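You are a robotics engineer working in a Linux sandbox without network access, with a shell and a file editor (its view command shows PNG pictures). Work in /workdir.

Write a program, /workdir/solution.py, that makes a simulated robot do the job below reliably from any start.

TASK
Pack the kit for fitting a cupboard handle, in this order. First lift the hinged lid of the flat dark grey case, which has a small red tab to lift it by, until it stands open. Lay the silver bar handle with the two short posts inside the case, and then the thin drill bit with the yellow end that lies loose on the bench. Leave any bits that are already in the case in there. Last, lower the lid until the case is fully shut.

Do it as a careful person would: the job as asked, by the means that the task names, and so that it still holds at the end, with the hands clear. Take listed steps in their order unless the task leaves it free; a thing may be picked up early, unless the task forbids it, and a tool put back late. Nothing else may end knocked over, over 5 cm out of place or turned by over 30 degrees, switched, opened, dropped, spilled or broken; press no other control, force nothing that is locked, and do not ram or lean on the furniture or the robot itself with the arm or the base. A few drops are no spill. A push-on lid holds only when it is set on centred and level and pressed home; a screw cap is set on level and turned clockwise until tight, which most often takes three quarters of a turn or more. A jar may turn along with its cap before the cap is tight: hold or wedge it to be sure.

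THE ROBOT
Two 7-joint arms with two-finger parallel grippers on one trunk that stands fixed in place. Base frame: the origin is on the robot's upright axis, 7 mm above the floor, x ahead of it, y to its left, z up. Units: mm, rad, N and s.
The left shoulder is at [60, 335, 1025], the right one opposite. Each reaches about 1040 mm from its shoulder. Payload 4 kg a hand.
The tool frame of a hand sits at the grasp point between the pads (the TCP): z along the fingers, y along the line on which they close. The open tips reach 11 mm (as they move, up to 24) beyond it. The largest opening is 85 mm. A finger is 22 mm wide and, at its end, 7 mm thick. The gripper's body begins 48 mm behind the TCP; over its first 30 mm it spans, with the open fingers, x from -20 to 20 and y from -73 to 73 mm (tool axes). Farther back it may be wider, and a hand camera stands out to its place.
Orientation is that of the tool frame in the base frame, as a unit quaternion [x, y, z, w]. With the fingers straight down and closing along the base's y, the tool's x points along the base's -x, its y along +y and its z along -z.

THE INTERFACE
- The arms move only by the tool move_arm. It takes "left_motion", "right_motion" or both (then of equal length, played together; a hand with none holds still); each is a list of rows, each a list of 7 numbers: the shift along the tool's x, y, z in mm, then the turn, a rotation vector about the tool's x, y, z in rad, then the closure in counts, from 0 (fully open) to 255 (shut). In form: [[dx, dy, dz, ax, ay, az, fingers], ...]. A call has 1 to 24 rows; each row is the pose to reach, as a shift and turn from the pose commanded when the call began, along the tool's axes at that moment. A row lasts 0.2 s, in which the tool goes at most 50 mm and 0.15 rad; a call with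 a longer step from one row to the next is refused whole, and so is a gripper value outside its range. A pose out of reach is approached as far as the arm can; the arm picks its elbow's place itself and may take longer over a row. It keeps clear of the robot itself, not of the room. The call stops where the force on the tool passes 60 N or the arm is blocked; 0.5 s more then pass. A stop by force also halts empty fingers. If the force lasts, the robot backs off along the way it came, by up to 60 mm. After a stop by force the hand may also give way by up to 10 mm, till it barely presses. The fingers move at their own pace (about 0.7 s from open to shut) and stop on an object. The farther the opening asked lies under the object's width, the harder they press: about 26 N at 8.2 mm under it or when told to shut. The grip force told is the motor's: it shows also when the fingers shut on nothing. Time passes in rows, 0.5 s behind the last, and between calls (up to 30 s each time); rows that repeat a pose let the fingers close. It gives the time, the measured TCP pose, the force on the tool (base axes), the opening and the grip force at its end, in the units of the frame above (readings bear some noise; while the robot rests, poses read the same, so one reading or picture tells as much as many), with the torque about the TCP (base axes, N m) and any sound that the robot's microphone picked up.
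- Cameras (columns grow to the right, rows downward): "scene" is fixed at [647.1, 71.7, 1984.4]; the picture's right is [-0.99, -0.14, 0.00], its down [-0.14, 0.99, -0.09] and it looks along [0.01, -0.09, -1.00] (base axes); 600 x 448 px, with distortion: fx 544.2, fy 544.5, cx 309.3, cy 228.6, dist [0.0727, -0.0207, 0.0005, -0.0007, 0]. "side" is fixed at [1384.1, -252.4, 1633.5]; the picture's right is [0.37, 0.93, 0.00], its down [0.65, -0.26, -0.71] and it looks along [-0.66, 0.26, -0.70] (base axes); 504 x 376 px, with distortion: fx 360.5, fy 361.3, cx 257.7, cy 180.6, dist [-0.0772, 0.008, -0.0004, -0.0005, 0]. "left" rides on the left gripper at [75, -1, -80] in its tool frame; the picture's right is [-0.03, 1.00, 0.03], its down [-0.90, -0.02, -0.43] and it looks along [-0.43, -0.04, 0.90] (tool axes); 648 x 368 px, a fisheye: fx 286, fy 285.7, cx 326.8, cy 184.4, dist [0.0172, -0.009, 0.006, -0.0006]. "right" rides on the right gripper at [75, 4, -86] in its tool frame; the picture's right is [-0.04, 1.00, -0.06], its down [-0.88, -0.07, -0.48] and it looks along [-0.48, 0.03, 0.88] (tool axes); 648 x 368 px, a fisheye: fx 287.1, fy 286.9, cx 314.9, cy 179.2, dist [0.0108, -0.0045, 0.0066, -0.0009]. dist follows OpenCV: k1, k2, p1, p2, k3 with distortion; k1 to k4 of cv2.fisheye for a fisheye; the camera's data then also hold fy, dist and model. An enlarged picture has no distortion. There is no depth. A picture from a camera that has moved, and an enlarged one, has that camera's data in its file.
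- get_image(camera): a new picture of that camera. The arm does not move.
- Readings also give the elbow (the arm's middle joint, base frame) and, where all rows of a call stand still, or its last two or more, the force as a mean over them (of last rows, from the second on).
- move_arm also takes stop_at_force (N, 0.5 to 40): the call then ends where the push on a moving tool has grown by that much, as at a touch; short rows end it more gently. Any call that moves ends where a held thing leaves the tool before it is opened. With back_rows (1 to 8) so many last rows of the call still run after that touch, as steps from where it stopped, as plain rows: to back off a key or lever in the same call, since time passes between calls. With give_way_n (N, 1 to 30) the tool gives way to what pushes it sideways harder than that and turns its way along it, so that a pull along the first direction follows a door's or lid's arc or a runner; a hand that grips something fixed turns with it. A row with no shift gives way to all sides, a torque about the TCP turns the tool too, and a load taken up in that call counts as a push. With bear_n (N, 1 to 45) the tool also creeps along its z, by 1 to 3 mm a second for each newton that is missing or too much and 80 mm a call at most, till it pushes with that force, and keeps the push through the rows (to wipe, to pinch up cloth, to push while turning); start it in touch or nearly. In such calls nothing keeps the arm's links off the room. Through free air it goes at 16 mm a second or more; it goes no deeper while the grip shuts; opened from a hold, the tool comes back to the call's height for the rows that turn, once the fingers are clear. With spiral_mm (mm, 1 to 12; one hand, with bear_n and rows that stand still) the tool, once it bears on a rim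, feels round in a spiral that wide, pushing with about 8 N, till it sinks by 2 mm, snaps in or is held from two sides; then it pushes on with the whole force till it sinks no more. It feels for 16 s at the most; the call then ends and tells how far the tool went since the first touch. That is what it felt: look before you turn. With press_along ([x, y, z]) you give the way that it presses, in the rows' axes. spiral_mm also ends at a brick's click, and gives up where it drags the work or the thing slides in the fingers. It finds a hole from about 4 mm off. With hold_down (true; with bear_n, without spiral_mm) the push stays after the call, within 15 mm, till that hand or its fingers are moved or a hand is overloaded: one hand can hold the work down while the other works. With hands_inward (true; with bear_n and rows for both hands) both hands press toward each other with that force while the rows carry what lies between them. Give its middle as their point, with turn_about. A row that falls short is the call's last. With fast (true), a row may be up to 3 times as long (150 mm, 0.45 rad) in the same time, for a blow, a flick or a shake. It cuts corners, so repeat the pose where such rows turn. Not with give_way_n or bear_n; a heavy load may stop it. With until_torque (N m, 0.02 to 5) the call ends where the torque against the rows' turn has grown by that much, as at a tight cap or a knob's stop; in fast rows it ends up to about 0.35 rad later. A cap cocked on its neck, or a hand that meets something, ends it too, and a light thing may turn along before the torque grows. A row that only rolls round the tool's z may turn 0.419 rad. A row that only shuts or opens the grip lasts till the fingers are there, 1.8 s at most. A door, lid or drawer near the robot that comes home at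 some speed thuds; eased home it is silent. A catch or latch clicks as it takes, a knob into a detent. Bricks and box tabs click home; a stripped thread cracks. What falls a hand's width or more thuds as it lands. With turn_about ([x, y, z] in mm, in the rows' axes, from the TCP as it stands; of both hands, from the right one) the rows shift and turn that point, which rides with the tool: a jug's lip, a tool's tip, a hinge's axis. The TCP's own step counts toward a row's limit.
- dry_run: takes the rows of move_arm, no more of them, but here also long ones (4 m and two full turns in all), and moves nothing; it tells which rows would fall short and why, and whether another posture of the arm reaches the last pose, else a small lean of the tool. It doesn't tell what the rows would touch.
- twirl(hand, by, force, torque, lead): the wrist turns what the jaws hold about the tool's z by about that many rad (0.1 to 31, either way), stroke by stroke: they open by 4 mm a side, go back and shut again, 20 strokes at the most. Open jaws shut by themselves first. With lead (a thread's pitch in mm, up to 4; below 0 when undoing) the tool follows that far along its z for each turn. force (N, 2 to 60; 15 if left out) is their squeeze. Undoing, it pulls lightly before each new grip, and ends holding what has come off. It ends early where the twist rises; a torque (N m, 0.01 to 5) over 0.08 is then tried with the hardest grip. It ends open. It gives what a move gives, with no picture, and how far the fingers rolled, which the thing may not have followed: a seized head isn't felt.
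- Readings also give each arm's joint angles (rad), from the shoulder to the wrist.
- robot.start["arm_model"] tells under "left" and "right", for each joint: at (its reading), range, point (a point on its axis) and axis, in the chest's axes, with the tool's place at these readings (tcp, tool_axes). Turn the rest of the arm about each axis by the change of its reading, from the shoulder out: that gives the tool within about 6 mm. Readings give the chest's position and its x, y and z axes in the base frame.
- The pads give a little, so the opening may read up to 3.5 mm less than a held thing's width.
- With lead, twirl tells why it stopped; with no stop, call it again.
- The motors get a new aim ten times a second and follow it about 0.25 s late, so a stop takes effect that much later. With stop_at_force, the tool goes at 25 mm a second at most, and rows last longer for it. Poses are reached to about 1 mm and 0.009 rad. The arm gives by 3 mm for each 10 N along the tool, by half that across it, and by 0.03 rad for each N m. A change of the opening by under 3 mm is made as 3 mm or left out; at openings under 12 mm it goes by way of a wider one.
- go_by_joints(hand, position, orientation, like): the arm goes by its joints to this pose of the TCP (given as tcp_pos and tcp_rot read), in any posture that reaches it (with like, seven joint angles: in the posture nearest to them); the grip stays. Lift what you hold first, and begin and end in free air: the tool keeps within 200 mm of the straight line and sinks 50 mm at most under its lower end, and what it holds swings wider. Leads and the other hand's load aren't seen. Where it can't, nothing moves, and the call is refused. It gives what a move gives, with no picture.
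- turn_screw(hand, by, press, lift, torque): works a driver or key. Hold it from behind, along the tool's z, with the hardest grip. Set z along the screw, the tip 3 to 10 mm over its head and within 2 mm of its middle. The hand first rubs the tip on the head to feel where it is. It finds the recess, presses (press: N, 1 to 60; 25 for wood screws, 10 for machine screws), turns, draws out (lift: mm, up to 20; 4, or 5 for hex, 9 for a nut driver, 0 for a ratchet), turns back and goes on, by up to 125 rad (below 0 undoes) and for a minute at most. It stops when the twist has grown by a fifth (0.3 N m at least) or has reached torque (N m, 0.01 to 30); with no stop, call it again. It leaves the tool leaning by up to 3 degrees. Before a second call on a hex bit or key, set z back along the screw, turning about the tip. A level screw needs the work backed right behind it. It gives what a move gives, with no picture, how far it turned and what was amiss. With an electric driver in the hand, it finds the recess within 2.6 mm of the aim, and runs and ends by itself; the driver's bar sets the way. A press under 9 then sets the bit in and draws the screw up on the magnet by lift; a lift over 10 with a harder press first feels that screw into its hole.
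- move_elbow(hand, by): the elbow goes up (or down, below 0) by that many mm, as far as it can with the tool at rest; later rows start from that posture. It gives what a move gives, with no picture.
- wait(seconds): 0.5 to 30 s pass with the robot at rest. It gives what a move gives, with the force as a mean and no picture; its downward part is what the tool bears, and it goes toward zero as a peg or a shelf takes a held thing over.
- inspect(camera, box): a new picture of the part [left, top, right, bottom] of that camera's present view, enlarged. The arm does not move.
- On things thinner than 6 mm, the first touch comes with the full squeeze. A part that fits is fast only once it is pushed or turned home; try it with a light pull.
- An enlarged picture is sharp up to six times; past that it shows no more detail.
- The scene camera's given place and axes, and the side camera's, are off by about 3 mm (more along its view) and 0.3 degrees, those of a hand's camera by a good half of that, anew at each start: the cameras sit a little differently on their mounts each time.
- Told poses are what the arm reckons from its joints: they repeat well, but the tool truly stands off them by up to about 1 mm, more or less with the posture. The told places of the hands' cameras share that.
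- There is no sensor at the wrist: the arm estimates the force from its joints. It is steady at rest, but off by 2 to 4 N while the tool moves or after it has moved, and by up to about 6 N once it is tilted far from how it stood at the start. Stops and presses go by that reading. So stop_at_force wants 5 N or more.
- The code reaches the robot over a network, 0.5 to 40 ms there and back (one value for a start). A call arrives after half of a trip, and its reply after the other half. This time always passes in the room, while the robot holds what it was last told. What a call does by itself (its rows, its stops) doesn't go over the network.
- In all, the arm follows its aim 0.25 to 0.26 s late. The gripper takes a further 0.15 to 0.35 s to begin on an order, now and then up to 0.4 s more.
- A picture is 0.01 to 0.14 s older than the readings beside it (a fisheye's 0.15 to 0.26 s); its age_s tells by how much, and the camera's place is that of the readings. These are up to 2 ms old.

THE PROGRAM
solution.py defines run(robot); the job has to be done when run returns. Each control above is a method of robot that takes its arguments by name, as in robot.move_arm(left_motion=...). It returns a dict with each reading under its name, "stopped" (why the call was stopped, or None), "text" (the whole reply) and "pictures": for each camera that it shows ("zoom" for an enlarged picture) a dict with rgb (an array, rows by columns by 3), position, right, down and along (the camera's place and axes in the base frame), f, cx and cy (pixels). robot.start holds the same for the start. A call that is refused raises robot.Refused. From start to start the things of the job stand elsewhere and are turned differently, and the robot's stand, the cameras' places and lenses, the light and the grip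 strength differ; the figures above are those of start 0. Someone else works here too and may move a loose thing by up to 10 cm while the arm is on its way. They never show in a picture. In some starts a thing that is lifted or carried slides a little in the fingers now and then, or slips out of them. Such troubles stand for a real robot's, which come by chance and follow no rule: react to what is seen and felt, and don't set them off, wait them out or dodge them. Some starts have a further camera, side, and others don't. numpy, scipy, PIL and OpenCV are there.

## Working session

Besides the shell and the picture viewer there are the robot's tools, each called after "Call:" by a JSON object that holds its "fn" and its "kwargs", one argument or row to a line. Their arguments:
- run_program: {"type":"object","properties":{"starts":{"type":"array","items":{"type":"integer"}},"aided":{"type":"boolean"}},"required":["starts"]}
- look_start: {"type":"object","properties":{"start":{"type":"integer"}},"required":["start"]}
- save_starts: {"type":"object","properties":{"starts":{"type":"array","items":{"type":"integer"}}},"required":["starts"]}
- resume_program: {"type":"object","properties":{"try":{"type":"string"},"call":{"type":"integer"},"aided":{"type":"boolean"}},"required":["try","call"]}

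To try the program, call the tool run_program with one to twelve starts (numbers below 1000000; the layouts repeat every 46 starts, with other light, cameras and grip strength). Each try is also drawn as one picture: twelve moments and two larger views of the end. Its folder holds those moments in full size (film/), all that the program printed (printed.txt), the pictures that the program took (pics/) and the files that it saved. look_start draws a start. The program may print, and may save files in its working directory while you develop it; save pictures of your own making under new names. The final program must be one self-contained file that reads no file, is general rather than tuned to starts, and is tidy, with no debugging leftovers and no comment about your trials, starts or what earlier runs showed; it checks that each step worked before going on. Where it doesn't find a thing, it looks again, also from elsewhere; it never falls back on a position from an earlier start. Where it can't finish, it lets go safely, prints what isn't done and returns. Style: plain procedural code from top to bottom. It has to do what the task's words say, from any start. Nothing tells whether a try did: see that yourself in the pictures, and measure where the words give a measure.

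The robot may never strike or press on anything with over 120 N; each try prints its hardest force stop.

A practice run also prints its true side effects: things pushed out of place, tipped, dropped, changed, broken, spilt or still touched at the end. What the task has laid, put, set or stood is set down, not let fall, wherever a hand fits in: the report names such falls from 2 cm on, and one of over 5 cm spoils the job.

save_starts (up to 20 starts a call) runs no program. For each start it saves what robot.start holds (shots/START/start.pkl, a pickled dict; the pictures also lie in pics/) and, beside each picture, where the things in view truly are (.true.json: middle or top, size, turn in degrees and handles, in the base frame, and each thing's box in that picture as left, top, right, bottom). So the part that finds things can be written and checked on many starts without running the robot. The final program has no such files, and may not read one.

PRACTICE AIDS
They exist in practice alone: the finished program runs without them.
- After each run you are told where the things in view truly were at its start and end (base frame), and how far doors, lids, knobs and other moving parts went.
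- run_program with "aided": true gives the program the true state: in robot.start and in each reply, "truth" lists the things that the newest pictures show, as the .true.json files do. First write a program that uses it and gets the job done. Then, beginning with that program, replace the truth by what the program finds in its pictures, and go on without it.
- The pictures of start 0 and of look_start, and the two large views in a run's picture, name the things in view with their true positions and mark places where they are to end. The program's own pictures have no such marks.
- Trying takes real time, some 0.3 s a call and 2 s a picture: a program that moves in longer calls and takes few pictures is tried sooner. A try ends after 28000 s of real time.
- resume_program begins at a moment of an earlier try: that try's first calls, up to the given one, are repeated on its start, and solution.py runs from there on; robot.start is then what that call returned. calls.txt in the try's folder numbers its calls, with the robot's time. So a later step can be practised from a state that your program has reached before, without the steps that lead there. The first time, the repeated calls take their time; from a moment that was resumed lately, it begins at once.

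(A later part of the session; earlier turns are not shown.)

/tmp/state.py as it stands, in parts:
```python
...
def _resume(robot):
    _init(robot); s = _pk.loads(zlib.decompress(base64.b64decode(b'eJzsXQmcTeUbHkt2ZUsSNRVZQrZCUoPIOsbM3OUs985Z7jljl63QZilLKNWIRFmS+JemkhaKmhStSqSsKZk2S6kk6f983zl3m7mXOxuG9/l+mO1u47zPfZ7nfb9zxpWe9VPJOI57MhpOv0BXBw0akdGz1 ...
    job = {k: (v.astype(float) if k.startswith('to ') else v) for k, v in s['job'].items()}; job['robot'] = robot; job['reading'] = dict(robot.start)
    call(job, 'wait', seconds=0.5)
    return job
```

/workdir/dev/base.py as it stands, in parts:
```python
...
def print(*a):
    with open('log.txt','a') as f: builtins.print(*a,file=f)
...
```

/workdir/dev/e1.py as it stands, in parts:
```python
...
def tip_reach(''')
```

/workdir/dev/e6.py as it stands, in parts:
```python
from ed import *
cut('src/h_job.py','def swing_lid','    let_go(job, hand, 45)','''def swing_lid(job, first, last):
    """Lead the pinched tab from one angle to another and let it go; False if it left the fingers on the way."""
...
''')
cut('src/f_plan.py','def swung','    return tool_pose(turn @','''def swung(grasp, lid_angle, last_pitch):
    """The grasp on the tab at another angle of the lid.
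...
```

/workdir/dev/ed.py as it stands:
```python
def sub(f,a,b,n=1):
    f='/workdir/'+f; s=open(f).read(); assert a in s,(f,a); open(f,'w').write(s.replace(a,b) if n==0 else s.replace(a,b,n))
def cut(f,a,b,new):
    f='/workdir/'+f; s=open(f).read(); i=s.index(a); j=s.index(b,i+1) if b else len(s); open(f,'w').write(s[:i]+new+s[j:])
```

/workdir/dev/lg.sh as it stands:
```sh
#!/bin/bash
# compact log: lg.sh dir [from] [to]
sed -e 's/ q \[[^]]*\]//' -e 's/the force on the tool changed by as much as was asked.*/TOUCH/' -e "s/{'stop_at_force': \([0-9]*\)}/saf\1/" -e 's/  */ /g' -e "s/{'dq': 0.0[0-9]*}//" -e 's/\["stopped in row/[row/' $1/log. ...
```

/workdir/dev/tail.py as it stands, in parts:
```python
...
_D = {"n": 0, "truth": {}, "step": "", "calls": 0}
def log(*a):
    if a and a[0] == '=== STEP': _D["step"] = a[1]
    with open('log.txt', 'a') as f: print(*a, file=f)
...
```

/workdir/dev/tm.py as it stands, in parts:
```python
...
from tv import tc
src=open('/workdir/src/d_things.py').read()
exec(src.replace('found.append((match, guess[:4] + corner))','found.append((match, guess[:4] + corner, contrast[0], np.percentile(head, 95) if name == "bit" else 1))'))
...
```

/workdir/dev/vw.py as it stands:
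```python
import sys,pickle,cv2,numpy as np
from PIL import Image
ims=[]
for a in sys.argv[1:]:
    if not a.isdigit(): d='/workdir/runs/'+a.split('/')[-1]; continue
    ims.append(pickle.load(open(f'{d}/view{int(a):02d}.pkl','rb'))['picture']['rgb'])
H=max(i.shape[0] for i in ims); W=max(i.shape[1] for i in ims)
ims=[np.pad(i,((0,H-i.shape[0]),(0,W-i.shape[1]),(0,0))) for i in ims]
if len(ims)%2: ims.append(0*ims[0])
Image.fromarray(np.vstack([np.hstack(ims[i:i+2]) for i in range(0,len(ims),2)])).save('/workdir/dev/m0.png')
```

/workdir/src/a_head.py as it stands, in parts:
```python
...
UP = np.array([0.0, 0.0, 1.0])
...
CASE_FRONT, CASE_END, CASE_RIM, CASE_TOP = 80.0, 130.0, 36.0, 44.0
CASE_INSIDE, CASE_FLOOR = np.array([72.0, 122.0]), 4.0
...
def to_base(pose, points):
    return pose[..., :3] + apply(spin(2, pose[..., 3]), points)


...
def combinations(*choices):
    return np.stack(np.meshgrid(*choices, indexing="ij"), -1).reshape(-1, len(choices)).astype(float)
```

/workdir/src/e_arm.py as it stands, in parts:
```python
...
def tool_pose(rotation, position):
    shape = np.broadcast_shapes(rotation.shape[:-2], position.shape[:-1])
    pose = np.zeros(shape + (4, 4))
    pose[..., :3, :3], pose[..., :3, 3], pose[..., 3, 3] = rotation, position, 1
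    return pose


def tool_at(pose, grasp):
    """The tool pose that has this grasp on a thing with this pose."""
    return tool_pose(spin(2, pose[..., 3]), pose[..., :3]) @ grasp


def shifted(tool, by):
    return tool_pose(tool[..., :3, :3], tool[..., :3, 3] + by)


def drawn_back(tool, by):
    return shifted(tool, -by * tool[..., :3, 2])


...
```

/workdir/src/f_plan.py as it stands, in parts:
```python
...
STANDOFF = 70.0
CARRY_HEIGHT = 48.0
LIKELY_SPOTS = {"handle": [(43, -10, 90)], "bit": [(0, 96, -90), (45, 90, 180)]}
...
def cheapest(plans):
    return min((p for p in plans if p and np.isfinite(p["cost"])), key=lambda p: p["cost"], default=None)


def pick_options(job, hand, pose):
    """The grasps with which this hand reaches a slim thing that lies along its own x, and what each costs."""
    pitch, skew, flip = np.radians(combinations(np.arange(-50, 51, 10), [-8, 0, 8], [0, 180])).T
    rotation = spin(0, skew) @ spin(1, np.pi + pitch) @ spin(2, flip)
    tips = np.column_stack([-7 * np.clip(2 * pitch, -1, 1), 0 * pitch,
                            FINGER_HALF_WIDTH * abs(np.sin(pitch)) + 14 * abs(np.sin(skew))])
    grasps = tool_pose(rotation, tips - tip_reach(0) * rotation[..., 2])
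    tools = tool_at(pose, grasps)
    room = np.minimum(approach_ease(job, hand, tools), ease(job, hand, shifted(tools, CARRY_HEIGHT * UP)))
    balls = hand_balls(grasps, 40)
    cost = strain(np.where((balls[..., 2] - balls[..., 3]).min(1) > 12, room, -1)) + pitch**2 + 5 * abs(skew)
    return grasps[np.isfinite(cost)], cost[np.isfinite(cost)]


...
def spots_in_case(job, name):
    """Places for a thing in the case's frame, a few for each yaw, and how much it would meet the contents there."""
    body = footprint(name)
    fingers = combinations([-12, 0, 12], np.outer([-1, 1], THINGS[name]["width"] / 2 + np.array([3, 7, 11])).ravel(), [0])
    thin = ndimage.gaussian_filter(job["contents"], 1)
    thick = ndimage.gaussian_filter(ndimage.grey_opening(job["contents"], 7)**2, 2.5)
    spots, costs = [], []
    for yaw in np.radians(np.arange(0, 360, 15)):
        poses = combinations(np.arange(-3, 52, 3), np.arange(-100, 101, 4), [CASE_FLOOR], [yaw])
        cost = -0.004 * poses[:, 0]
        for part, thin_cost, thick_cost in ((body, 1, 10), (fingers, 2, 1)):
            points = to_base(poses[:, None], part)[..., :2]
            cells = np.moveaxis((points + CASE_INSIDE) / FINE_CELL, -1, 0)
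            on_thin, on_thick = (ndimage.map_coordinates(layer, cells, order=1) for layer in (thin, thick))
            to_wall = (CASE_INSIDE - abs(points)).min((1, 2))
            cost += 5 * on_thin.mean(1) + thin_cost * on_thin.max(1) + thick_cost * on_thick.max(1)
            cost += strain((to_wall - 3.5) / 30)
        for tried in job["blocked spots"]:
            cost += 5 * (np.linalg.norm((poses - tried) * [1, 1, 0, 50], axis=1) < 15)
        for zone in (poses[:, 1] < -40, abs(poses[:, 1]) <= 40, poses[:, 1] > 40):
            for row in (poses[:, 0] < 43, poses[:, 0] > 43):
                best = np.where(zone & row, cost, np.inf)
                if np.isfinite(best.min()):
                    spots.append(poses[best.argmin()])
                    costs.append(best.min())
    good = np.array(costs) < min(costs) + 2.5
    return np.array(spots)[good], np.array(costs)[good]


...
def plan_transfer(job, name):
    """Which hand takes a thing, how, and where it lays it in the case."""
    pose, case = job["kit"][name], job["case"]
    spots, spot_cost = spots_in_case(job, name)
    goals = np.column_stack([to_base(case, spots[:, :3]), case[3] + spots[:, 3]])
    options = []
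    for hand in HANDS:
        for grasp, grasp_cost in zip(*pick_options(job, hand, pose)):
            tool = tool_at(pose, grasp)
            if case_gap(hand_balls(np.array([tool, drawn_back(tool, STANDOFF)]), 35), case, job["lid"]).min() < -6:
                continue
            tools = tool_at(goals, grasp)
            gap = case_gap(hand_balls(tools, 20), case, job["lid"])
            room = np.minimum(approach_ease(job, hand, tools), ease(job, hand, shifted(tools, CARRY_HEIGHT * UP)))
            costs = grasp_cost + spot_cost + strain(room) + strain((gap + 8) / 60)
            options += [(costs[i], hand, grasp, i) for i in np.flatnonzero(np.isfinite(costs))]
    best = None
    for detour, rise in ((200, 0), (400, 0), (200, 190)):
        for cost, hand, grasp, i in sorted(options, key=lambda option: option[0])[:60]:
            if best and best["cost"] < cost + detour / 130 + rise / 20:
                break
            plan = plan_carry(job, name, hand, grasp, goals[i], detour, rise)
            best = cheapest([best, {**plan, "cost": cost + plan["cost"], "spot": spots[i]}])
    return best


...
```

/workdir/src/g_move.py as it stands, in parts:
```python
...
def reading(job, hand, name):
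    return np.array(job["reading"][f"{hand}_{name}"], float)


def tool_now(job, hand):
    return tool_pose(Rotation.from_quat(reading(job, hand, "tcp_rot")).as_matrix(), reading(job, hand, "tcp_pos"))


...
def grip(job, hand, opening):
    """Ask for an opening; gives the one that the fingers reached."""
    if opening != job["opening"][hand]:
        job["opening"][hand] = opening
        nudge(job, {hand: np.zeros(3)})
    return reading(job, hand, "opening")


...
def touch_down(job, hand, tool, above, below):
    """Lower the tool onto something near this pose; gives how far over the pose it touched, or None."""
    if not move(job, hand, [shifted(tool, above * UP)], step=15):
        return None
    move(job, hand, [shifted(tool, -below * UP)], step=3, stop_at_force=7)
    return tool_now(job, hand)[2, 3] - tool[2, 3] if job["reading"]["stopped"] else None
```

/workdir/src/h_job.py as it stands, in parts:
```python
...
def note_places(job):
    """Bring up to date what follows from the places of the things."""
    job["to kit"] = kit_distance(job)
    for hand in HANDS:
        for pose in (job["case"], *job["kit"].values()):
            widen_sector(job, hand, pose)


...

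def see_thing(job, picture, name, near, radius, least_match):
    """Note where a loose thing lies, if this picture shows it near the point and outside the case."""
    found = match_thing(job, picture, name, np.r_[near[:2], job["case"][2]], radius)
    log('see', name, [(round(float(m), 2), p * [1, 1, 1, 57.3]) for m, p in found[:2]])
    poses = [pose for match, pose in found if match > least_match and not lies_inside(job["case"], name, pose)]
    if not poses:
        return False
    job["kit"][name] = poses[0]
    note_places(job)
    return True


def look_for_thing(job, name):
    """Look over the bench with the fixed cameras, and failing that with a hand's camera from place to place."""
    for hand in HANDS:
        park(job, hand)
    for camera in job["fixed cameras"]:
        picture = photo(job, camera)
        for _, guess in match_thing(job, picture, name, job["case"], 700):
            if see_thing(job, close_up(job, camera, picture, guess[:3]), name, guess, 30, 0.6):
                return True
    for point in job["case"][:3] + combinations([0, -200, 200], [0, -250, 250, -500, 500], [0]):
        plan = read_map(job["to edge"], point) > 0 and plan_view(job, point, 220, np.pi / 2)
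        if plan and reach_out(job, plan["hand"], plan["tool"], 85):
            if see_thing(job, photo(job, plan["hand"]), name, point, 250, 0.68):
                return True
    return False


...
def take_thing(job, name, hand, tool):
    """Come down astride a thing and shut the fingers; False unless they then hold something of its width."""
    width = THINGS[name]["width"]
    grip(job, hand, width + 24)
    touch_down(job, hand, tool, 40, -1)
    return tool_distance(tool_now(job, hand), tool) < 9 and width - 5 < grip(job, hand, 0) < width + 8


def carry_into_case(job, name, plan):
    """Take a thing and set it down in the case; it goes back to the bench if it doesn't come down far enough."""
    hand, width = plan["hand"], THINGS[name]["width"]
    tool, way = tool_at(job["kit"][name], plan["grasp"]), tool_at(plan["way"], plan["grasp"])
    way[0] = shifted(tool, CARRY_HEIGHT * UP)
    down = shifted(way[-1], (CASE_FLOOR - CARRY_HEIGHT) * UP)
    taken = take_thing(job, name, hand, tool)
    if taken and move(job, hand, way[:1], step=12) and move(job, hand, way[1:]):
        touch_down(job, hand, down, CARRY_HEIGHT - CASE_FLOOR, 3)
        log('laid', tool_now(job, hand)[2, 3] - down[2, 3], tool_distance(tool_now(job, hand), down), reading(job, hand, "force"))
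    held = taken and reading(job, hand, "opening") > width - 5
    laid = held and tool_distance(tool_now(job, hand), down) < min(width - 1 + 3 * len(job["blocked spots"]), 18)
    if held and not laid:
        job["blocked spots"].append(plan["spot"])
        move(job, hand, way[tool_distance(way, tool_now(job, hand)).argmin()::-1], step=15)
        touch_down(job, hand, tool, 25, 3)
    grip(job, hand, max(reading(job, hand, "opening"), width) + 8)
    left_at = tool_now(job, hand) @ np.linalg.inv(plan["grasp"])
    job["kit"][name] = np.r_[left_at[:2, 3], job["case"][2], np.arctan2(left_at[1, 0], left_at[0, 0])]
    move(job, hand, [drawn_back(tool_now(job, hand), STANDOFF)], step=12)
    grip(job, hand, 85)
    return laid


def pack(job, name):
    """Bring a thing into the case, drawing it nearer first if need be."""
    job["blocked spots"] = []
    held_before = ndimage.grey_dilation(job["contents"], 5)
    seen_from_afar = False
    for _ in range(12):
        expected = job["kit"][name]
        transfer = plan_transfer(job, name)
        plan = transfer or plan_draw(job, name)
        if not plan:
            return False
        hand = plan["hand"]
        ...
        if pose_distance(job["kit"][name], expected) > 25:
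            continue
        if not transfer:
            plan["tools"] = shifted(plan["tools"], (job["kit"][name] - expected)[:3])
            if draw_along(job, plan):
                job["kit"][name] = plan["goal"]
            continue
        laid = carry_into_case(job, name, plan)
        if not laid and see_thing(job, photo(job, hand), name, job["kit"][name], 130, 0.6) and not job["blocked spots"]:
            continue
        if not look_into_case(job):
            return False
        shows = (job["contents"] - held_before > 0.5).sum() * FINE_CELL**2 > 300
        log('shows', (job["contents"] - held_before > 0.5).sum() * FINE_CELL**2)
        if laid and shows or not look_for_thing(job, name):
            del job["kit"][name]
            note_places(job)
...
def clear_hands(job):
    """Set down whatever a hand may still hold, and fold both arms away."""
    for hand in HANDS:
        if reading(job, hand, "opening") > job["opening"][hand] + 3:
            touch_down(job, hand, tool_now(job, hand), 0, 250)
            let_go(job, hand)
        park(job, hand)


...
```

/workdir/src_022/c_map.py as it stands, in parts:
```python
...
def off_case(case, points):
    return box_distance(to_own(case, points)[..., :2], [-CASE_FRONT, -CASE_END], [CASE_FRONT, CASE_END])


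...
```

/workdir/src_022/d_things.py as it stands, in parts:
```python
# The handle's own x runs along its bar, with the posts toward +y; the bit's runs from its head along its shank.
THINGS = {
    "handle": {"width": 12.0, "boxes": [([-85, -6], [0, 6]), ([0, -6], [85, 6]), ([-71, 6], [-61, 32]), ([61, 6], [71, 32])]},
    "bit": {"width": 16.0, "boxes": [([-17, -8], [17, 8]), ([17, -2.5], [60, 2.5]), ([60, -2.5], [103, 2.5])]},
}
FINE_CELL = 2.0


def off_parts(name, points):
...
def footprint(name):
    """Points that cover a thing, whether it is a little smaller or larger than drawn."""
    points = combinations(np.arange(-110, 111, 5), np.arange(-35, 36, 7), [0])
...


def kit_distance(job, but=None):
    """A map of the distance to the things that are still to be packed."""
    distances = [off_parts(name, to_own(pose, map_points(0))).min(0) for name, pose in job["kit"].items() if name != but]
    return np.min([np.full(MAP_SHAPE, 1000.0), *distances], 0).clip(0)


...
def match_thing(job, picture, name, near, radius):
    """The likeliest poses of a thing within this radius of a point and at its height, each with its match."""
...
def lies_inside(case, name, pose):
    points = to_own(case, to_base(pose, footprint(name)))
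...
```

View /workdir/dev/m0.png

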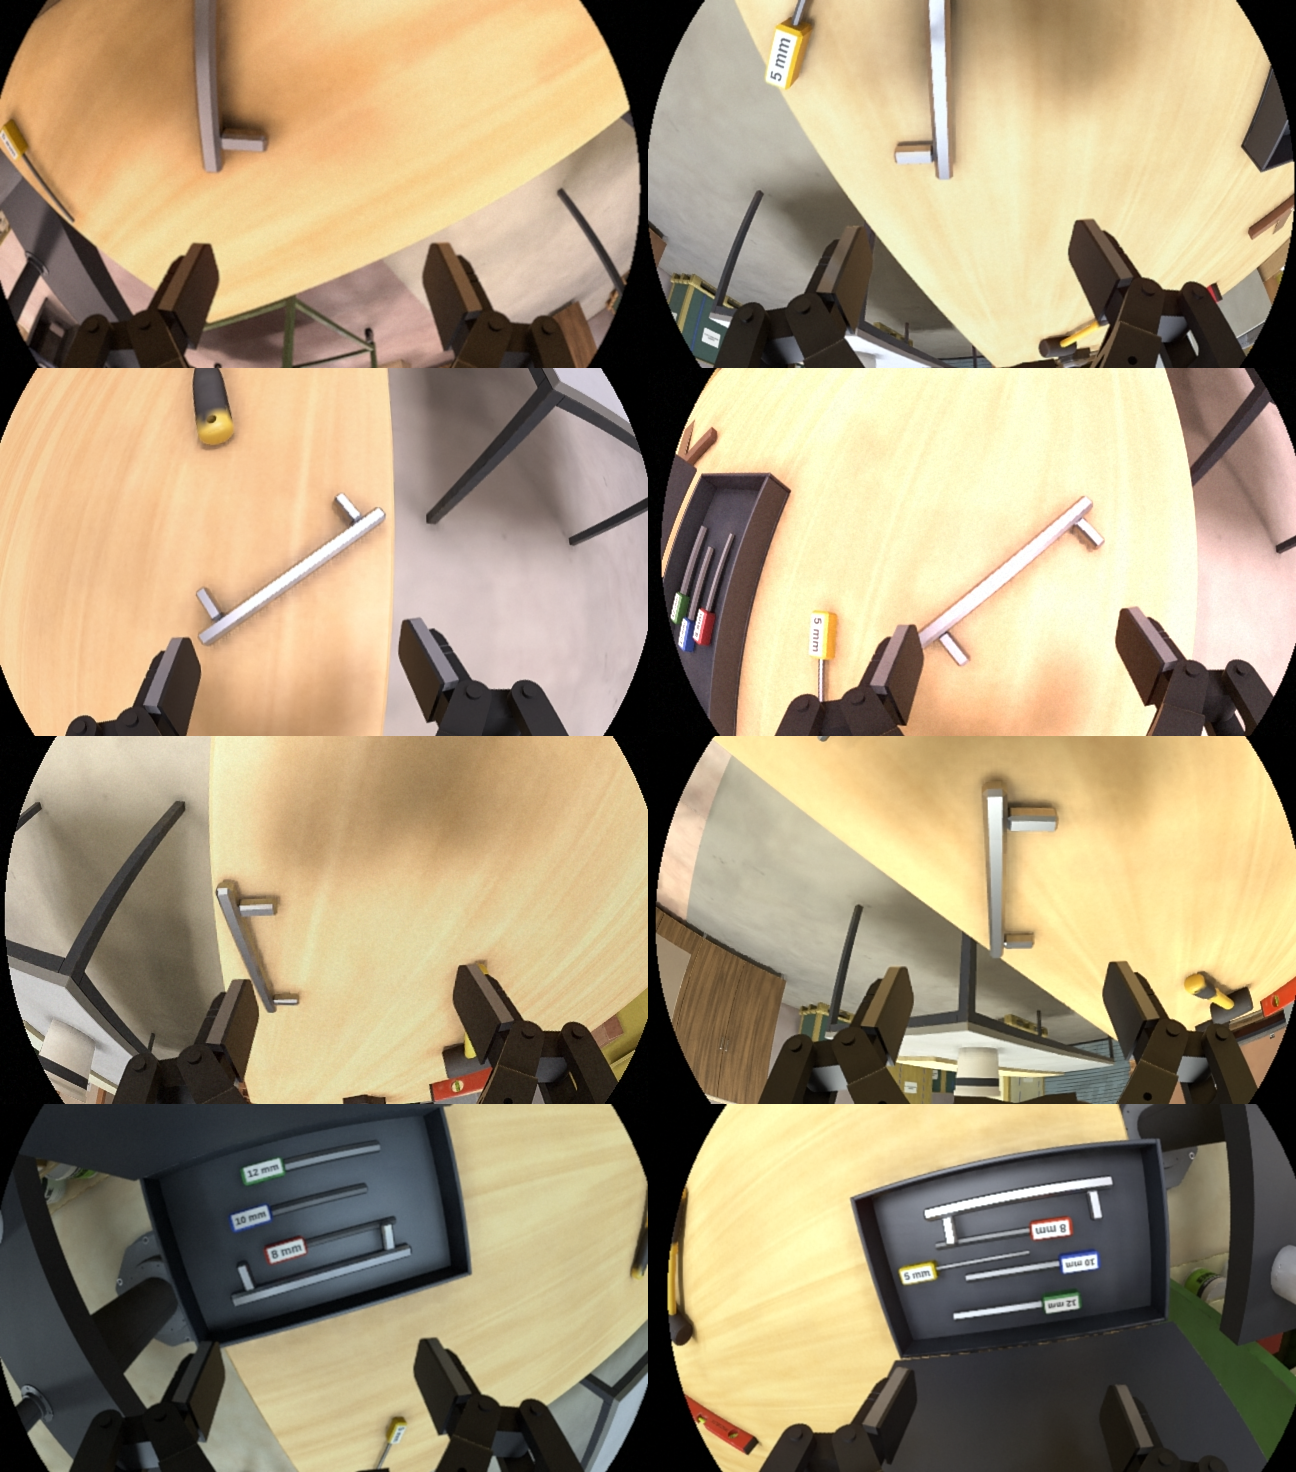

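```bash
cd /workdir/dev; python3 - <<'E'
from ed import *
cut('src/d_things.py','THINGS = {','FINE_CELL = ','''THINGS = {
    "handle": {"width": 12.0, "grip range": 45.0,
               "boxes": [([-85, -6], [0, 6]), ([0, -6], [85, 6]), ([-71, 6], [-61, 32]), ([61, 6], [71, 32])]},
    "bit": {"width": 16.0, "grip range": 0.0,
            "boxes": [([-17, -8], [17, 8]), ([17, -2.5], [60, 2.5]), ([60, -2.5], [103, 2.5])]},
}
''')
sub('src/d_things.py','def kit_distance','''def grip_point(case, name, pose):
    """Where a thing is taken, in its own frame: off its middle and higher up if it leans on a wall of the case."""
    along = np.unique(footprint(name)[:, 0])
    on_rim = along[abs(off_case(case, to_base(pose, np.outer(along, [1, 0, 0]))) + 4) < 4]
    if not len(on_rim):
        return np.zeros(3)
    rim = min(on_rim, key=abs)
    foot = along[0] if rim > 0 else along[-1]
    x = np.clip(rim, -THINGS[name]["grip range"], THINGS[name]["grip range"])
    jaws = off_case(case, to_base(pose, combinations([x - 13, x + 13], [-24, 24], [0])))
    over_wall = jaws.min() < 0 < jaws.max() or on_rim[0] < 0 < on_rim[-1]
    return np.array([x, 0, CASE_RIM * (1 if over_wall else (x - foot) / (rim - foot))])


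def kit_distance''')
sub('src/f_plan.py','CARRY_HEIGHT = 48.0','CARRY_HEIGHT = 52.0')
sub('src/f_plan.py','def pick_options(job, hand, pose):','def pick_options(job, hand, name):')
sub('src/f_plan.py','''    pitch, skew, flip = np.radians(combinations(np.arange(-50, 51, 10)''','''    pose = job["kit"][name]
    pitch, skew, flip = np.radians(combinations(np.arange(-50, 51, 10)''')
sub('src/f_plan.py','grasps = tool_pose(rotation, tips - tip_reach(0) * rotation[..., 2])','grasps = tool_pose(rotation, grip_point(job["case"], name, pose) + tips - tip_reach(0) * rotation[..., 2])')
sub('src/f_plan.py','pick_options(job, hand, pose)','pick_options(job, hand, name)',0)
sub('src/f_plan.py','''        for tried in job["blocked spots"]:
            cost += 5 * (np.linalg.norm((poses - tried) * [1, 1, 0, 50], axis=1) < 15)
''','')
sub('src/f_plan.py',', "spot": spots[i]}','}')
cut('src/h_job.py','def see_thing','def look_for_thing','''def see_thing(job, picture, name, near, radius, least_match):
    """Note where a loose thing lies, if this picture shows it near the point, on the bench or across the case's rim."""
    case, found = job["case"], []
    for height in (0, 30) if job["lid"] and off_case(case, near[:3]) < radius else (0,):
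        for match, pose in match_thing(job, picture, name, np.r_[near[:2], case[2] + height], radius):
            if abs(grip_point(case, name, pose)[2] - height) < 18 and not lies_inside(case, name, pose):
                found.append({"cost": -match, "pose": pose - [0, 0, height, 0]})
    log('see', name, [(round(-float(f["cost"]), 2), f["pose"] * [1, 1, 1, 57.3], grip_point(case, name, f["pose"])) for f in sorted(found, key=lambda f: f["cost"])[:2]])
    best = cheapest(found)
    if not best or -best["cost"] < least_match:
        return False
    job["kit"][name] = best["pose"]
    note_places(job)
    return True


''')
cut('src/h_job.py','def carry_into_case','def pack','''def carry_into_case(job, name, plan):
    """Take a thing and set it down in the case, or else where the way is stopped; True if it came down inside."""
    hand, width = plan["hand"], THINGS[name]["width"]
    tool, way = tool_at(job["kit"][name], plan["grasp"]), tool_at(plan["way"], plan["grasp"])
    taken = take_thing(job, name, hand, tool)
    arrived = taken and move(job, hand, [shifted(tool, CARRY_HEIGHT * UP)], step=12) and move(job, hand, way[1:])
    if taken and reading(job, hand, "opening") > width - 5:
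        lower_load(job, hand)
    sunk = way[-1, 2, 3] - tool_now(job, hand)[2, 3]
    log('laid', CARRY_HEIGHT - CASE_FLOOR - sunk, reading(job, hand, "force"))
    laid = arrived and sunk > CARRY_HEIGHT - CASE_RIM + 8
    grip(job, hand, max(reading(job, hand, "opening"), width) + 8)
    left_at = tool_now(job, hand) @ np.linalg.inv(plan["grasp"])
    job["kit"][name] = np.r_[left_at[:2, 3], job["case"][2], np.arctan2(left_at[1, 0], left_at[0, 0])]
    move(job, hand, [drawn_back(tool_now(job, hand), STANDOFF)], step=12)
    grip(job, hand, 85)
    return laid


''')
sub('src/h_job.py','''    job["blocked spots"] = []
''','')
sub('src/h_job.py',' and not job["blocked spots"]:',':')
sub('src/h_job.py','touch_down(job, hand, tool_now(job, hand), 0, 250)','lower_load(job, hand)')
open('/workdir/src/g_move.py','a').write('''

def lower_load(job, hand):
    """Lower what a hand holds until it rests on whatever lies below."""
    tool = tool_now(job, hand)
    move(job, hand, [shifted(tool, (job["case"][2] + 15 - tool[2, 3]) * UP)], step=3, stop_at_force=7)
''')
E
cat > x3.py <<'E'
# emulated slip at a share of the first carry
_move = move
def move(job, hand, tools, step=25.0, **o):
    if len(tools) == 24 and not o and _D.get('slip') is not None:
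        want = _D.pop('slip'); name = _D['name']
        tips = tools[:, :3, 3] + 24 * tools[:, :3, 2]
        fine = np.linspace(0, 23, 231); off = np.interp(fine, np.arange(24), off_case(job['case'], tips))
        t = fine[np.argmax(off < want)]; k = int(t)
        _move(job, hand, [*tools[:k + 1], shifted(tools[k], (t - k) * (tools[k + 1] - tools[k])[:3, 3])], step)
        grip(job, hand, 30); _move(job, hand, [shifted(tool_now(job, hand), 15 * UP)]); grip(job, hand, 0); log('NOTE emulated')
        return False
    return _move(job, hand, tools, step, **o)
def run(robot):
    job = _resume(robot); _D['slip'] = WANT; _D['name'] = NAME
    print(pack(job, NAME))
E
ls -d ../runs/027*; ls ../runs/027_start24 | head -30 | tr '\n' ' '; ./build.sh dev/tail.py
```

```text
../runs/027_start20
../runs/027_start23
../runs/027_start24
../runs/027_start26
calls.txt film film.png log.txt maps.pkl pics printed.txt solution.py state_feel.pkl state_open.pkl state_raise.pkl state_survey.pkl view01.pkl view02.pkl view03.pkl view04.pkl view05.pkl view06.pkl view07.pkl view08.pkl view09.pkl 1559 solution.py
```

Call:
{"fn": "run_program", "kwargs": {
  "starts": [28,29,31,32,33,34,35,36,37,39,41,42],
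  "aided": true
}}

```text
start 28: the program ran to its end; ended at 271 s after 116 calls; force stops 0; side effects: bit case was pushed out of place; picture: runs/034_start28/film.png
truly, at the start (base frame, mm): bit case lid middle [771.0, 306.0, 895.0], turned to -0.0 degrees (shut 0.0, open 100.0); bar handle middle [876.0, -103.0, 860.0], turned -46.0 degrees; bit case top [770.0, 305.0, 859.0], turned 168.0 degrees; drill bit middle [698.0, -17.0, 863.0], turned 81.0 degrees
truly, at the end (base frame, mm): bit case lid middle [581.0, 299.0, 981.0], turned to 98.9 degrees (shut 0.0, open 100.0); bar handle middle [756.0, -33.0, 860.0], turned -48.0 degrees; bit case top [579.0, 209.0, 859.0], turned -1.0 degrees; drill bit middle [688.0, -16.0, 863.0], turned 95.0 degrees; drill bit middle [570.0, 228.0, 866.0], turned -1.0 degrees; drill bit middle [590.0, 262.0, 866.0], turned -1.0 degrees; drill bit middle [590.0, 192.0, 866.0], turned -1.0 degrees; bit case middle [579.0, 209.0, 873.0], turned -1.0 degrees
truly, parts that move: bit case lid turns from 0 (shut) to 100 (open) degrees: -0 at the start, -0 to 98.9 on the way, 98.9 at the end
Not done: the handle and the bit aren't in the case, and the lid is still open.

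start 29: the program ran to its end; ended at 293 s after 132 calls; force stops 0; side effects: none; picture: runs/034_start29/film.png
truly, at the start (base frame, mm): bit case lid middle [664.0, 275.0, 893.0], turned to -0.0 degrees (shut 0.0, open 100.0); bar handle middle [797.0, 23.0, 859.0], turned -16.0 degrees; bit case top [666.0, 275.0, 857.0], turned -69.0 degrees; drill bit middle [593.0, -16.0, 861.0], turned 135.0 degrees; bit case middle [666.0, 275.0, 871.0], turned -69.0 degrees
truly, at the end (base frame, mm): bit case lid middle [663.0, 275.0, 893.0], turned to -0.0 degrees (shut 0.0, open 100.0); bar handle middle [627.0, 266.0, 867.0], turned -68.0 degrees; bit case top [665.0, 276.0, 857.0], turned -68.0 degrees; drill bit middle [686.0, 226.0, 865.0], turned 111.0 degrees
truly, parts that move: bit case lid turns from 0 (shut) to 100 (open) degrees: -0 at the start, -0 to 100 on the way, -0 at the end
The handle and the bit are in the case, and the lid is shut.

start 31: the program ran to its end; ended at 321 s after 138 calls; force stops 0; side effects: none; picture: runs/034_start31/film.png
truly, at the start (base frame, mm): bit case lid middle [847.0, 133.0, 883.0], turned to -0.0 degrees (shut 0.0, open 100.0); bar handle middle [715.0, -161.0, 849.0], turned -166.0 degrees; bit case top [845.0, 132.0, 847.0], turned 104.0 degrees; drill bit middle [518.0, -152.0, 851.0], turned 173.0 degrees
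truly, at the end (base frame, mm): bit case lid middle [846.0, 132.0, 883.0], turned to -0.0 degrees (shut 0.0, open 100.0); bar handle middle [883.0, 137.0, 856.0], turned 104.0 degrees; bit case top [845.0, 132.0, 847.0], turned 105.0 degrees; drill bit middle [830.0, 179.0, 855.0], turned -76.0 degrees
truly, parts that move: bit case lid turns from 0 (shut) to 100 (open) degrees: -0 at the start, -0 to 98.9 on the way, -0 at the end
The handle and the bit are in the case, and the lid is shut.

start 32: the program ran to its end; ended at 510 s after 246 calls; force stops 0; side effects: none; picture: runs/034_start32/film.png
truly, at the start (base frame, mm): bit case lid middle [735.0, 94.0, 899.0], turned to -0.0 degrees (shut 0.0, open 100.0); bar handle middle [715.0, -172.0, 865.0], turned 88.0 degrees; bit case top [735.0, 95.0, 863.0], turned -11.0 degrees; drill bit middle [544.0, -98.0, 867.0], turned 138.0 degrees; sealant cartridge middle [31.0, 571.0, 916.0], turned -3.0 degrees
truly, at the end (base frame, mm): bit case lid middle [735.0, 92.0, 899.0], turned to -0.0 degrees (shut 0.0, open 100.0); bar handle middle [727.0, 60.0, 873.0], turned -10.0 degrees; bit case top [735.0, 93.0, 863.0], turned -10.0 degrees; drill bit middle [792.0, 84.0, 871.0], turned 169.0 degrees; sealant cartridge middle [31.0, 571.0, 916.0], turned -3.0 degrees
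truly, parts that move: bit case lid turns from 0 (shut) to 100 (open) degrees: -0 at the start, -0 to 99.9 on the way, -0 at the end
The handle and the bit are in the case, and the lid is shut.

start 33: the program ran to its end; ended at 308 s after 142 calls; force stops 0; side effects: none; picture: runs/034_start33/film.png
truly, at the start (base frame, mm): bit case lid middle [778.0, 185.0, 887.0], turned to -0.0 degrees (shut 0.0, open 100.0); bar handle middle [857.0, -104.0, 853.0], turned 5.0 degrees; bit case top [779.0, 186.0, 851.0], turned -76.0 degrees; drill bit middle [573.0, -152.0, 855.0], turned 145.0 degrees
truly, at the end (base frame, mm): bit case lid middle [776.0, 188.0, 887.0], turned to -0.0 degrees (shut 0.0, open 100.0); bar handle middle [738.0, 183.0, 857.0], turned -77.0 degrees; bit case top [777.0, 188.0, 851.0], turned -75.0 degrees; drill bit middle [796.0, 140.0, 859.0], turned 104.0 degrees
truly, parts that move: bit case lid turns from 0 (shut) to 100 (open) degrees: -0 at the start, -0 to 99.1 on the way, -0 at the end
The handle and the bit are in the case, and the lid is shut.

start 34: the program ran to its end; ended at 338 s after 149 calls; force stops 0; side effects: none; picture: runs/034_start34/film.png
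truly, at the start (base frame, mm): bit case lid middle [815.0, 216.0, 884.0], turned to -0.0 degrees (shut 0.0, open 100.0); bar handle middle [823.0, -89.0, 851.0], turned -153.0 degrees; bit case top [814.0, 215.0, 849.0], turned 133.0 degrees; drill bit middle [675.0, -72.0, 853.0], turned 87.0 degrees
truly, at the end (base frame, mm): bit case lid middle [811.0, 220.0, 884.0], turned to -0.0 degrees (shut 0.0, open 100.0); bar handle middle [842.0, 234.0, 859.0], turned 128.0 degrees; bit case top [810.0, 219.0, 849.0], turned 128.0 degrees; drill bit middle [778.0, 260.0, 857.0], turned -52.0 degrees
truly, parts that move: bit case lid turns from 0 (shut) to 100 (open) degrees: -0 at the start, -0 to 100 on the way, -0 at the end
The handle and the bit are in the case, and the lid is shut.

start 35: the program ran to its end; ended at 309 s after 135 calls; force stops 0; side effects: none; picture: runs/034_start35/film.png
truly, at the start (base frame, mm): bit case lid middle [847.0, 276.0, 889.0], turned to -0.0 degrees (shut 0.0, open 100.0); bar handle middle [643.0, -105.0, 855.0], turned -91.0 degrees; bit case top [849.0, 276.0, 853.0], turned -80.0 degrees; drill bit middle [474.0, -54.0, 857.0], turned -78.0 degrees
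truly, at the end (base frame, mm): bit case lid middle [847.0, 274.0, 889.0], turned to -0.0 degrees (shut 0.0, open 100.0); bar handle middle [808.0, 270.0, 859.0], turned -80.0 degrees; bit case top [848.0, 275.0, 853.0], turned -80.0 degrees; drill bit middle [861.0, 225.0, 861.0], turned 100.0 degrees
truly, parts that move: bit case lid turns from 0 (shut) to 100 (open) degrees: -0 at the start, -0 to 100 on the way, -0 at the end
The handle and the bit are in the case, and the lid is shut.

start 36: the program ran to its end; ended at 302 s after 141 calls; force stops 0; side effects: none; picture: runs/034_start36/film.png
truly, at the start (base frame, mm): bit case lid middle [630.0, 143.0, 885.0], turned to -0.0 degrees (shut 0.0, open 100.0); bar handle middle [716.0, -129.0, 851.0], turned 78.0 degrees; bit case top [630.0, 141.0, 850.0], turned 168.0 degrees; drill bit middle [526.0, -137.0, 854.0], turned -150.0 degrees; bit case middle [630.0, 141.0, 864.0], turned 168.0 degrees
truly, at the end (base frame, mm): bit case lid middle [630.0, 142.0, 885.0], turned to -0.0 degrees (shut 0.0, open 100.0); bar handle middle [647.0, 174.0, 859.0], turned 168.0 degrees; bit case top [630.0, 140.0, 850.0], turned 168.0 degrees; drill bit middle [582.0, 151.0, 861.0], turned -27.0 degrees
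truly, parts that move: bit case lid turns from 0 (shut) to 100 (open) degrees: -0 at the start, -0 to 98 on the way, -0 at the end
The handle and the bit are in the case, and the lid is shut.

start 37: the program ran to its end; ended at 153 s after 63 calls; force stops 0; side effects: bit case was pushed out of place; picture: runs/034_start37/film.png
truly, at the start (base frame, mm): bit case lid middle [597.0, -21.0, 888.0], turned to -0.0 degrees (shut 0.0, open 100.0); bar handle middle [659.0, -303.0, 854.0], turned -40.0 degrees; bit case top [598.0, -22.0, 852.0], turned -153.0 degrees; drill bit middle [530.0, -282.0, 856.0], turned 76.0 degrees; bit case middle [598.0, -22.0, 866.0], turned -153.0 degrees
truly, at the end (base frame, mm): bit case lid middle [582.0, -231.0, 975.0], turned to 96.6 degrees (shut 0.0, open 100.0); bar handle middle [659.0, -303.0, 854.0], turned -40.0 degrees; bit case top [596.0, -146.0, 852.0], turned 171.0 degrees; drill bit middle [530.0, -282.0, 856.0], turned 76.0 degrees; sealant cartridge middle [108.0, 531.0, 906.0], turned -5.0 degrees; drill bit middle [578.0, -196.0, 860.0], turned 171.0 degrees
truly, parts that move: bit case lid turns from 0 (shut) to 100 (open) degrees: -0 at the start, -0 to 96.6 on the way, 96.6 at the end
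Not done: the handle and the bit aren't in the case, and the lid is still open.

start 39: the program ran to its end; ended at 296 s after 133 calls; force stops 0; side effects: none; picture: runs/034_start39/film.png
truly, at the start (base frame, mm): bit case lid middle [540.0, 408.0, 890.0], turned to -0.0 degrees (shut 0.0, open 100.0); bar handle middle [770.0, 84.0, 856.0], turned -87.0 degrees; bit case top [540.0, 410.0, 854.0], turned -16.0 degrees; drill bit middle [565.0, -158.0, 858.0], turned 4.0 degrees; bit case middle [540.0, 410.0, 868.0], turned -16.0 degrees
truly, at the end (base frame, mm): bit case lid middle [541.0, 408.0, 890.0], turned to -0.0 degrees (shut 0.0, open 100.0); bar handle middle [523.0, 376.0, 860.0], turned -17.0 degrees; bit case top [541.0, 409.0, 854.0], turned -16.0 degrees; drill bit middle [592.0, 399.0, 862.0], turned 164.0 degrees; bit case middle [541.0, 409.0, 868.0], turned -16.0 degrees; screw box middle [-56.0, 628.0, 1237.0], turned 4.0 degrees
truly, parts that move: bit case lid turns from 0 (shut) to 100 (open) degrees: -0 at the start, -0 to 100 on the way, -0 at the end
The handle and the bit are in the case, and the lid is shut.

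start 41: the program ran to its end; ended at 311 s after 139 calls; force stops 0; side effects: none; picture: runs/034_start41/film.png
truly, at the start (base frame, mm): bit case lid middle [733.0, 97.0, 890.0], turned to -0.0 degrees (shut 0.0, open 100.0); bar handle middle [746.0, -188.0, 856.0], turned -59.0 degrees; bit case top [732.0, 97.0, 854.0], turned 89.0 degrees; drill bit middle [603.0, -169.0, 858.0], turned -129.0 degrees
truly, at the end (base frame, mm): bit case lid middle [734.0, 100.0, 890.0], turned to -0.0 degrees (shut 0.0, open 100.0); bar handle middle [769.0, 96.0, 863.0], turned 89.0 degrees; bit case top [733.0, 100.0, 854.0], turned 89.0 degrees; drill bit middle [731.0, 155.0, 862.0], turned -92.0 degrees; sealant cartridge middle [45.0, 577.0, 907.0], turned -1.0 degrees
truly, parts that move: bit case lid turns from 0 (shut) to 100 (open) degrees: -0 at the start, -0 to 98.1 on the way, -0 at the end
The handle and the bit are in the case, and the lid is shut.

start 42: the program ran to its end; ended at 190 s after 80 calls; force stops 0; side effects: bit case was pushed out of place; picture: runs/034_start42/film.png
truly, at the start (base frame, mm): bit case lid middle [822.0, 1.0, 889.0], turned to -0.0 degrees (shut 0.0, open 100.0); bar handle middle [767.0, -221.0, 854.0], turned 7.0 degrees; bit case top [821.0, 2.0, 853.0], turned 51.0 degrees; drill bit middle [609.0, -227.0, 857.0], turned 100.0 degrees
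truly, at the end (base frame, mm): bit case lid middle [564.0, 214.0, 975.0], turned to 96.3 degrees (shut 0.0, open 100.0); bar handle middle [571.0, 92.0, 862.0], turned 6.0 degrees; bit case top [573.0, 128.0, 853.0], turned 6.0 degrees; drill bit middle [609.0, -227.0, 857.0], turned 100.0 degrees; sealant cartridge middle [69.0, 571.0, 906.0], turned -2.0 degrees; drill bit middle [579.0, 180.0, 860.0], turned 5.0 degrees; drill bit middle [562.0, 144.0, 860.0], turned 6.0 degrees
truly, parts that move: bit case lid turns from 0 (shut) to 100 (open) degrees: -0 at the start, -0 to 96.3 on the way, 96.3 at the end
Not done: the bit isn't in the case, and the lid is still open.
```

```bash
cd /workdir; python3 dev/sm.py runs/034_*
```

```text
28: |OPE slideT relT10 lid98/98.9(0.9) lid98/98.9(0.9) |HAN notran s0.63 drawT s0.54 s0.33 scene s0.66 s0.53 s0.34 scene s0.65 s0.51 s0.34 scene s0.65 s0.52 s0.34 scene s0.64 s0.53 s0.36 scene s0.65 s0.52 Not done: the handle and the bit aren't in the case, and the lid is still open.
29: |OPE slideT relT11 lid98/99.1(0.9) lid99/99.1(0.9) |HAN s0.77 laid5 sh2876 |BIT s0.85 laid2 sh908 |SHU lid99/99.1(1.0) pr5.9 fl-0.2 |BAC slideT fl0.19 The handle and the bit are in the case, and the lid is shut.
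31: |OPE slideT relT2 lid97/98.8(0.9) lid98/98.8(0.9) |HAN s0.82 laid4 sh3076 |BIT s0.74 laid1 sh1252 |SHU lid98/98.9(0.9) fl-0.4 |BAC slideT fl0.11 The handle and the bit are in the case, and the lid is shut.
32: |OPE slideT SLIP@47 SLIP@47 relT6 lid70/2.5(0.0) scene STOP@84 STOP@84 relF20 STOP@114 STOP@114 relF22 relT3 SLIP@147 lid70/69.3(0.9) lid100/99.1(0.9) lid99/99.1(1.0) |HAN s0.8 laid5 sh4364 |BIT s0.84 laid1 sh952 |SHU lid99/99.1(1.0) pr3.6 fl-0.1 |BAC slideT fl0.29 The handle and the bit are in the case, and the lid is shut.
33: |OPE slideT relT6 lid98/98.1(0.9) lid97/98.1(0.8) |HAN s0.44 scene s0.86 s0.49 laid1 sh2460 |BIT s0.83 laid1 sh1124 |SHU lid98/98.1(0.9) pr5.7 fl-0.2 |BAC slideT fl-0.1 The handle and the bit are in the case, and the lid is shut.
34: |OPE slideT relT5 lid100/99.1(0.9) lid100/99.1(0.9) |HAN notran s0.88 drawT s0.78 laid12 sh3152 |BIT s0.75 laid3 sh780 |SHU lid100/99.1(0.9) pr3.6 fl0.01 |BAC slideT fl-0.0 The handle and the bit are in the case, and the lid is shut.
35: |OPE slideT relT4 lid97/99.0(1.0) lid98/99.0(0.9) |HAN s0.63 laid2 sh2856 |BIT s0.83 laid1 sh1040 |SHU lid98/99.0(0.9) fl-0.1 |BAC slideT fl-0.1 The handle and the bit are in the case, and the lid is shut.
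36: |FEE |OPE slideT relT4 lid99/97.1(1.0) lid97/97.1(1.0) |HAN s0.84 laid5 sh3424 |BIT s0.84 laid3 sh1284 |SHU lid97/97.1(1.0) pr4.5 fl0.39 |BAC slideT fl0.10 The handle and the bit are in the case, and the lid is shut.
37: |OPE slideT relT3 lid97/96.6(0.9) lid95/96.6(0.9) |HAN notran nodraw Not done: the handle and the bit aren't in the case, and the lid is still open.
39: |OPE slideT relT4 lid98/99.5(0.9) lid97/99.5(0.9) |HAN s0.8 laid1 sh3068 |BIT s0.87 laid2 sh936 |SHU lid99/99.5(0.9) pr3.9 fl0.10 |BAC slideT fl0.30 The handle and the bit are in the case, and the lid is shut.
41: |OPE slideT relT10 lid97/97.4(0.9) lid97/97.4(0.9) |HAN s0.64 laid4 sh3280 |BIT s0.63 laid1 sh660 |SHU lid97/97.4(1.0) pr6.0 fl-0.3 |BAC slideT fl0.33 The handle and the bit are in the case, and the lid is shut.
42: |OPE slideT relT4 lid98/96.3(0.9) lid97/96.3(0.9) |HAN s0.8 laid6 sh3132 |BIT notran nodraw Not done: the bit isn't in the case, and the lid is still open.
```

```bash
cd /workdir; grep -n "STEP handle" runs/034_start28/log.txt; W=230 dev/lg.sh runs/034_start28 $(grep -n "STEP handle" runs/034_start28/log.txt | cut -d: -f1) | head -42; cd dev; python3 vw.py 034_start28 12 13 14 16 034_start37 11 034_start42 13
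```

```text
108:=== STEP handle
=== STEP handle
plan_transfer ['handle'] None 0.5s
plan_draw ['handle'] {'cost': 1.77, 'hand': 'right', 'tools': [0.48, 0.13, -0.87], 'goal': array([750.2, -40.9, 855.3, 314. ])} 0.5s
 66 go_b l n0 t155 [ 582.1 243.2 1106.4] F [-0.1 -0.4 0.4] w 85.2 0.1  
 67 go_b l n0 t160 [ 300.7 330.2 1165.9] F [-0.1 0. 1.9] w 85.2 0.1  
 68 go_b r n0 t164 [ 838.4 -122.3 954.3] F [ 0. -0.3 0.6] w 0.0 23.4  
 69 move r n1 t165 [ 838.2 -122.3 954.1] F [ 0.1 -0.1 0.4] w 84.8 0.1 
 PIC 13 right T case [579. 209. 855. -91.] lid 98.9 H [ 867. -111.7 855. -46. ] B [691.3 -59.5 855. 81. ]
see handle [(0.63, array([ 865.7, -109.2, 855.3, 313.5]), array([0., 0., 0.])), (0.34, array([816.5, -65. , 855.3, 144.3]), array([0., 0., 0.]))]
 71 go_b r n0 t167 [ 831.9 -120.4 954.1] F [ 0.6 -1.8 1.2] w 84.8 0.1  
 72 move r n1 t169 [ 832. -120.6 954.5] F [ 0.3 -1.7 0.9] w 0.0 23.7 
 73 move r n5 t170 [ 866.2 -110.7 905.9] F [-1.5 -0.9 0.9] w 0.0 23.0 
 74 move r n8 t173 [ 866.3 -111.2 891.7] F [-1.4 -0.9 1.7] w 0.0 18.8 saf7 [row 8 (right hand): TOUCH
 75 move r n23 t178 [750. -41.8 891.4] F [ 4.6 -1.5 11. ] w 0.0 18.7 {'bear_n': 12} 
 76 move r n7 t180 [705.7 -51.5 947.9] F [-0.9 -1.5 -0.1] w 0.0 23.0 
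 77 move r n1 t182 [705.8 -51.6 947.5] F [-1.1 -1.4 -0.2] w 85.2 0.1 
draw_along [] -> True case [579.9 210.8 855.3 -91.1] real 464
plan_transfer ['handle'] {'cost': 3.58, 'hand': 'left', 'grasp': [0.34, 0.0, -0.94], 'way': array([571. , 163. , 907.3, 358.9])} 0.5s
 78 go_b r n0 t186 [ 292.4 -267.5 1166.3] F [ 0.1 -1.5 -1. ] w 85.2 0.1  
 79 go_b l n0 t190 [731.6 -21.2 947. ] F [-0.4 1.3 -0.2] w 85.2 0.1  
 PIC 14 left T case [579. 209. 855. -91.] lid 98.9 H [746.7 -41.4 855. -48. ] B [691.7 -58.8 855. 95. ]
see handle [(0.54, array([632.6, -39.1, 855.3, 333.3]), array([0., 0., 0.])), (0.31, array([739.3, -31.6, 855.3, 312.3]), array([0., 0., 0.]))]
plan_transfer ['handle'] {'cost': 3.08, 'hand': 'left', 'grasp': [0.17, 0.0, -0.98], 'way': array([571. , 163. , 907.3, 358.9])} 0.5s
 81 go_b l n0 t193 [620. -33. 949.6] F [-0.9 0.2 0.8] w 85.2 0.0  
 PIC 15 left T case [579. 209. 855. -91.] lid 98.9 H [746.7 -41.4 855. -48. ] B [691.7 -58.8 855. 95. ]
see handle [(0.33, array([719.4, -13. , 855.3, 313.4]), array([0., 0., 0.])), (0.25, array([743. , -40.2, 855.3, 306.5]), array([0., 0., 0.]))]
 83 go_b l n0 t197 [ 300.9 329.9 1166. ] F [ 0. -0.8 2. ] w 85.2 0.0  
 PIC 16 scene T case [579. 209. 855. -91.] lid 98.9 H [746.7 -41.4 855. -48. ] B [691.7 -58.8 855. 95. ]
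 PIC 17 scene T case [579. 209. 855. -91.] lid 98.9 H [746.7 -41.4 855. -48. ] B [691.7 -58.8 855. 95. ]
see handle [(0.66, array([748.7, -42.3, 855.3, 314.1]), array([0., 0., 0.]))]
plan_transfer ['handle'] {'cost': 3.55, 'hand': 'left', 'grasp': [0.34, 0.0, -0.94], 'way': array([571. , 163. , 907.3, 358.9])} 0.5s
 86 go_b l n0 t205 [729.9 -23.3 947. ] F [0.7 0.1 1.2] w 85.2 0.0  
 PIC 18 left T case [579. 209. 855. -91.] lid 98.9 H [746.7 -41.4 855. -48. ] B [691.7 -58.8 855. 95. ]
see handle [(0.53, array([630.8, -41.7, 855.3, 333.4]), array([0., 0., 0.])), (0.31, array([738.1, -33.6, 855.3, 311.9]), array([0., 0., 0.]))]
plan_transfer ['handle'] {'cost': 3.09, 'hand': 'left', 'grasp': [0.17, 0.0, -0.98], 'way': array([571. , 163. , 907.3, 358.9])} 0.5s
 88 go_b l n0 t208 [618.2 -35.2 949.6] F [-0.2 -0.1 1. ] w 85.2 0.0  
 PIC 19 left T case [579. 209. 855. -91.] lid 98.9 H [746.7 -41.4 855. -48. ] B [691.7 -58.8 855. 95. ]
see handle [(0.34, array([719.2, -12.1, 855.3, 313.6]), array([0., 0., 0.])), (0.25, array([742.4, -38.9, 855.3, 306.7]), array([0., 0., 0.]))]
 90 go_b l n0 t212 [ 300.9 330.1 1166.4] F [-1.6 0.2 1.7] w 85.2 0.0  
 PIC 20 scene T case [579. 209. 855. -91.] lid 98.9 H [746.7 -41.4 855. -48. ] B [691.7 -58.8 855. 95. ]
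 PIC 21 scene T case [579. 209. 855. -91.] lid 98.9 H [746.7 -41.4 855. -48. ] B [691.7 -58.8 855. 95. ]
see handle [(0.65, array([748.7, -42.3, 855.3, 314. ]), array([0., 0., 0.]))]
```

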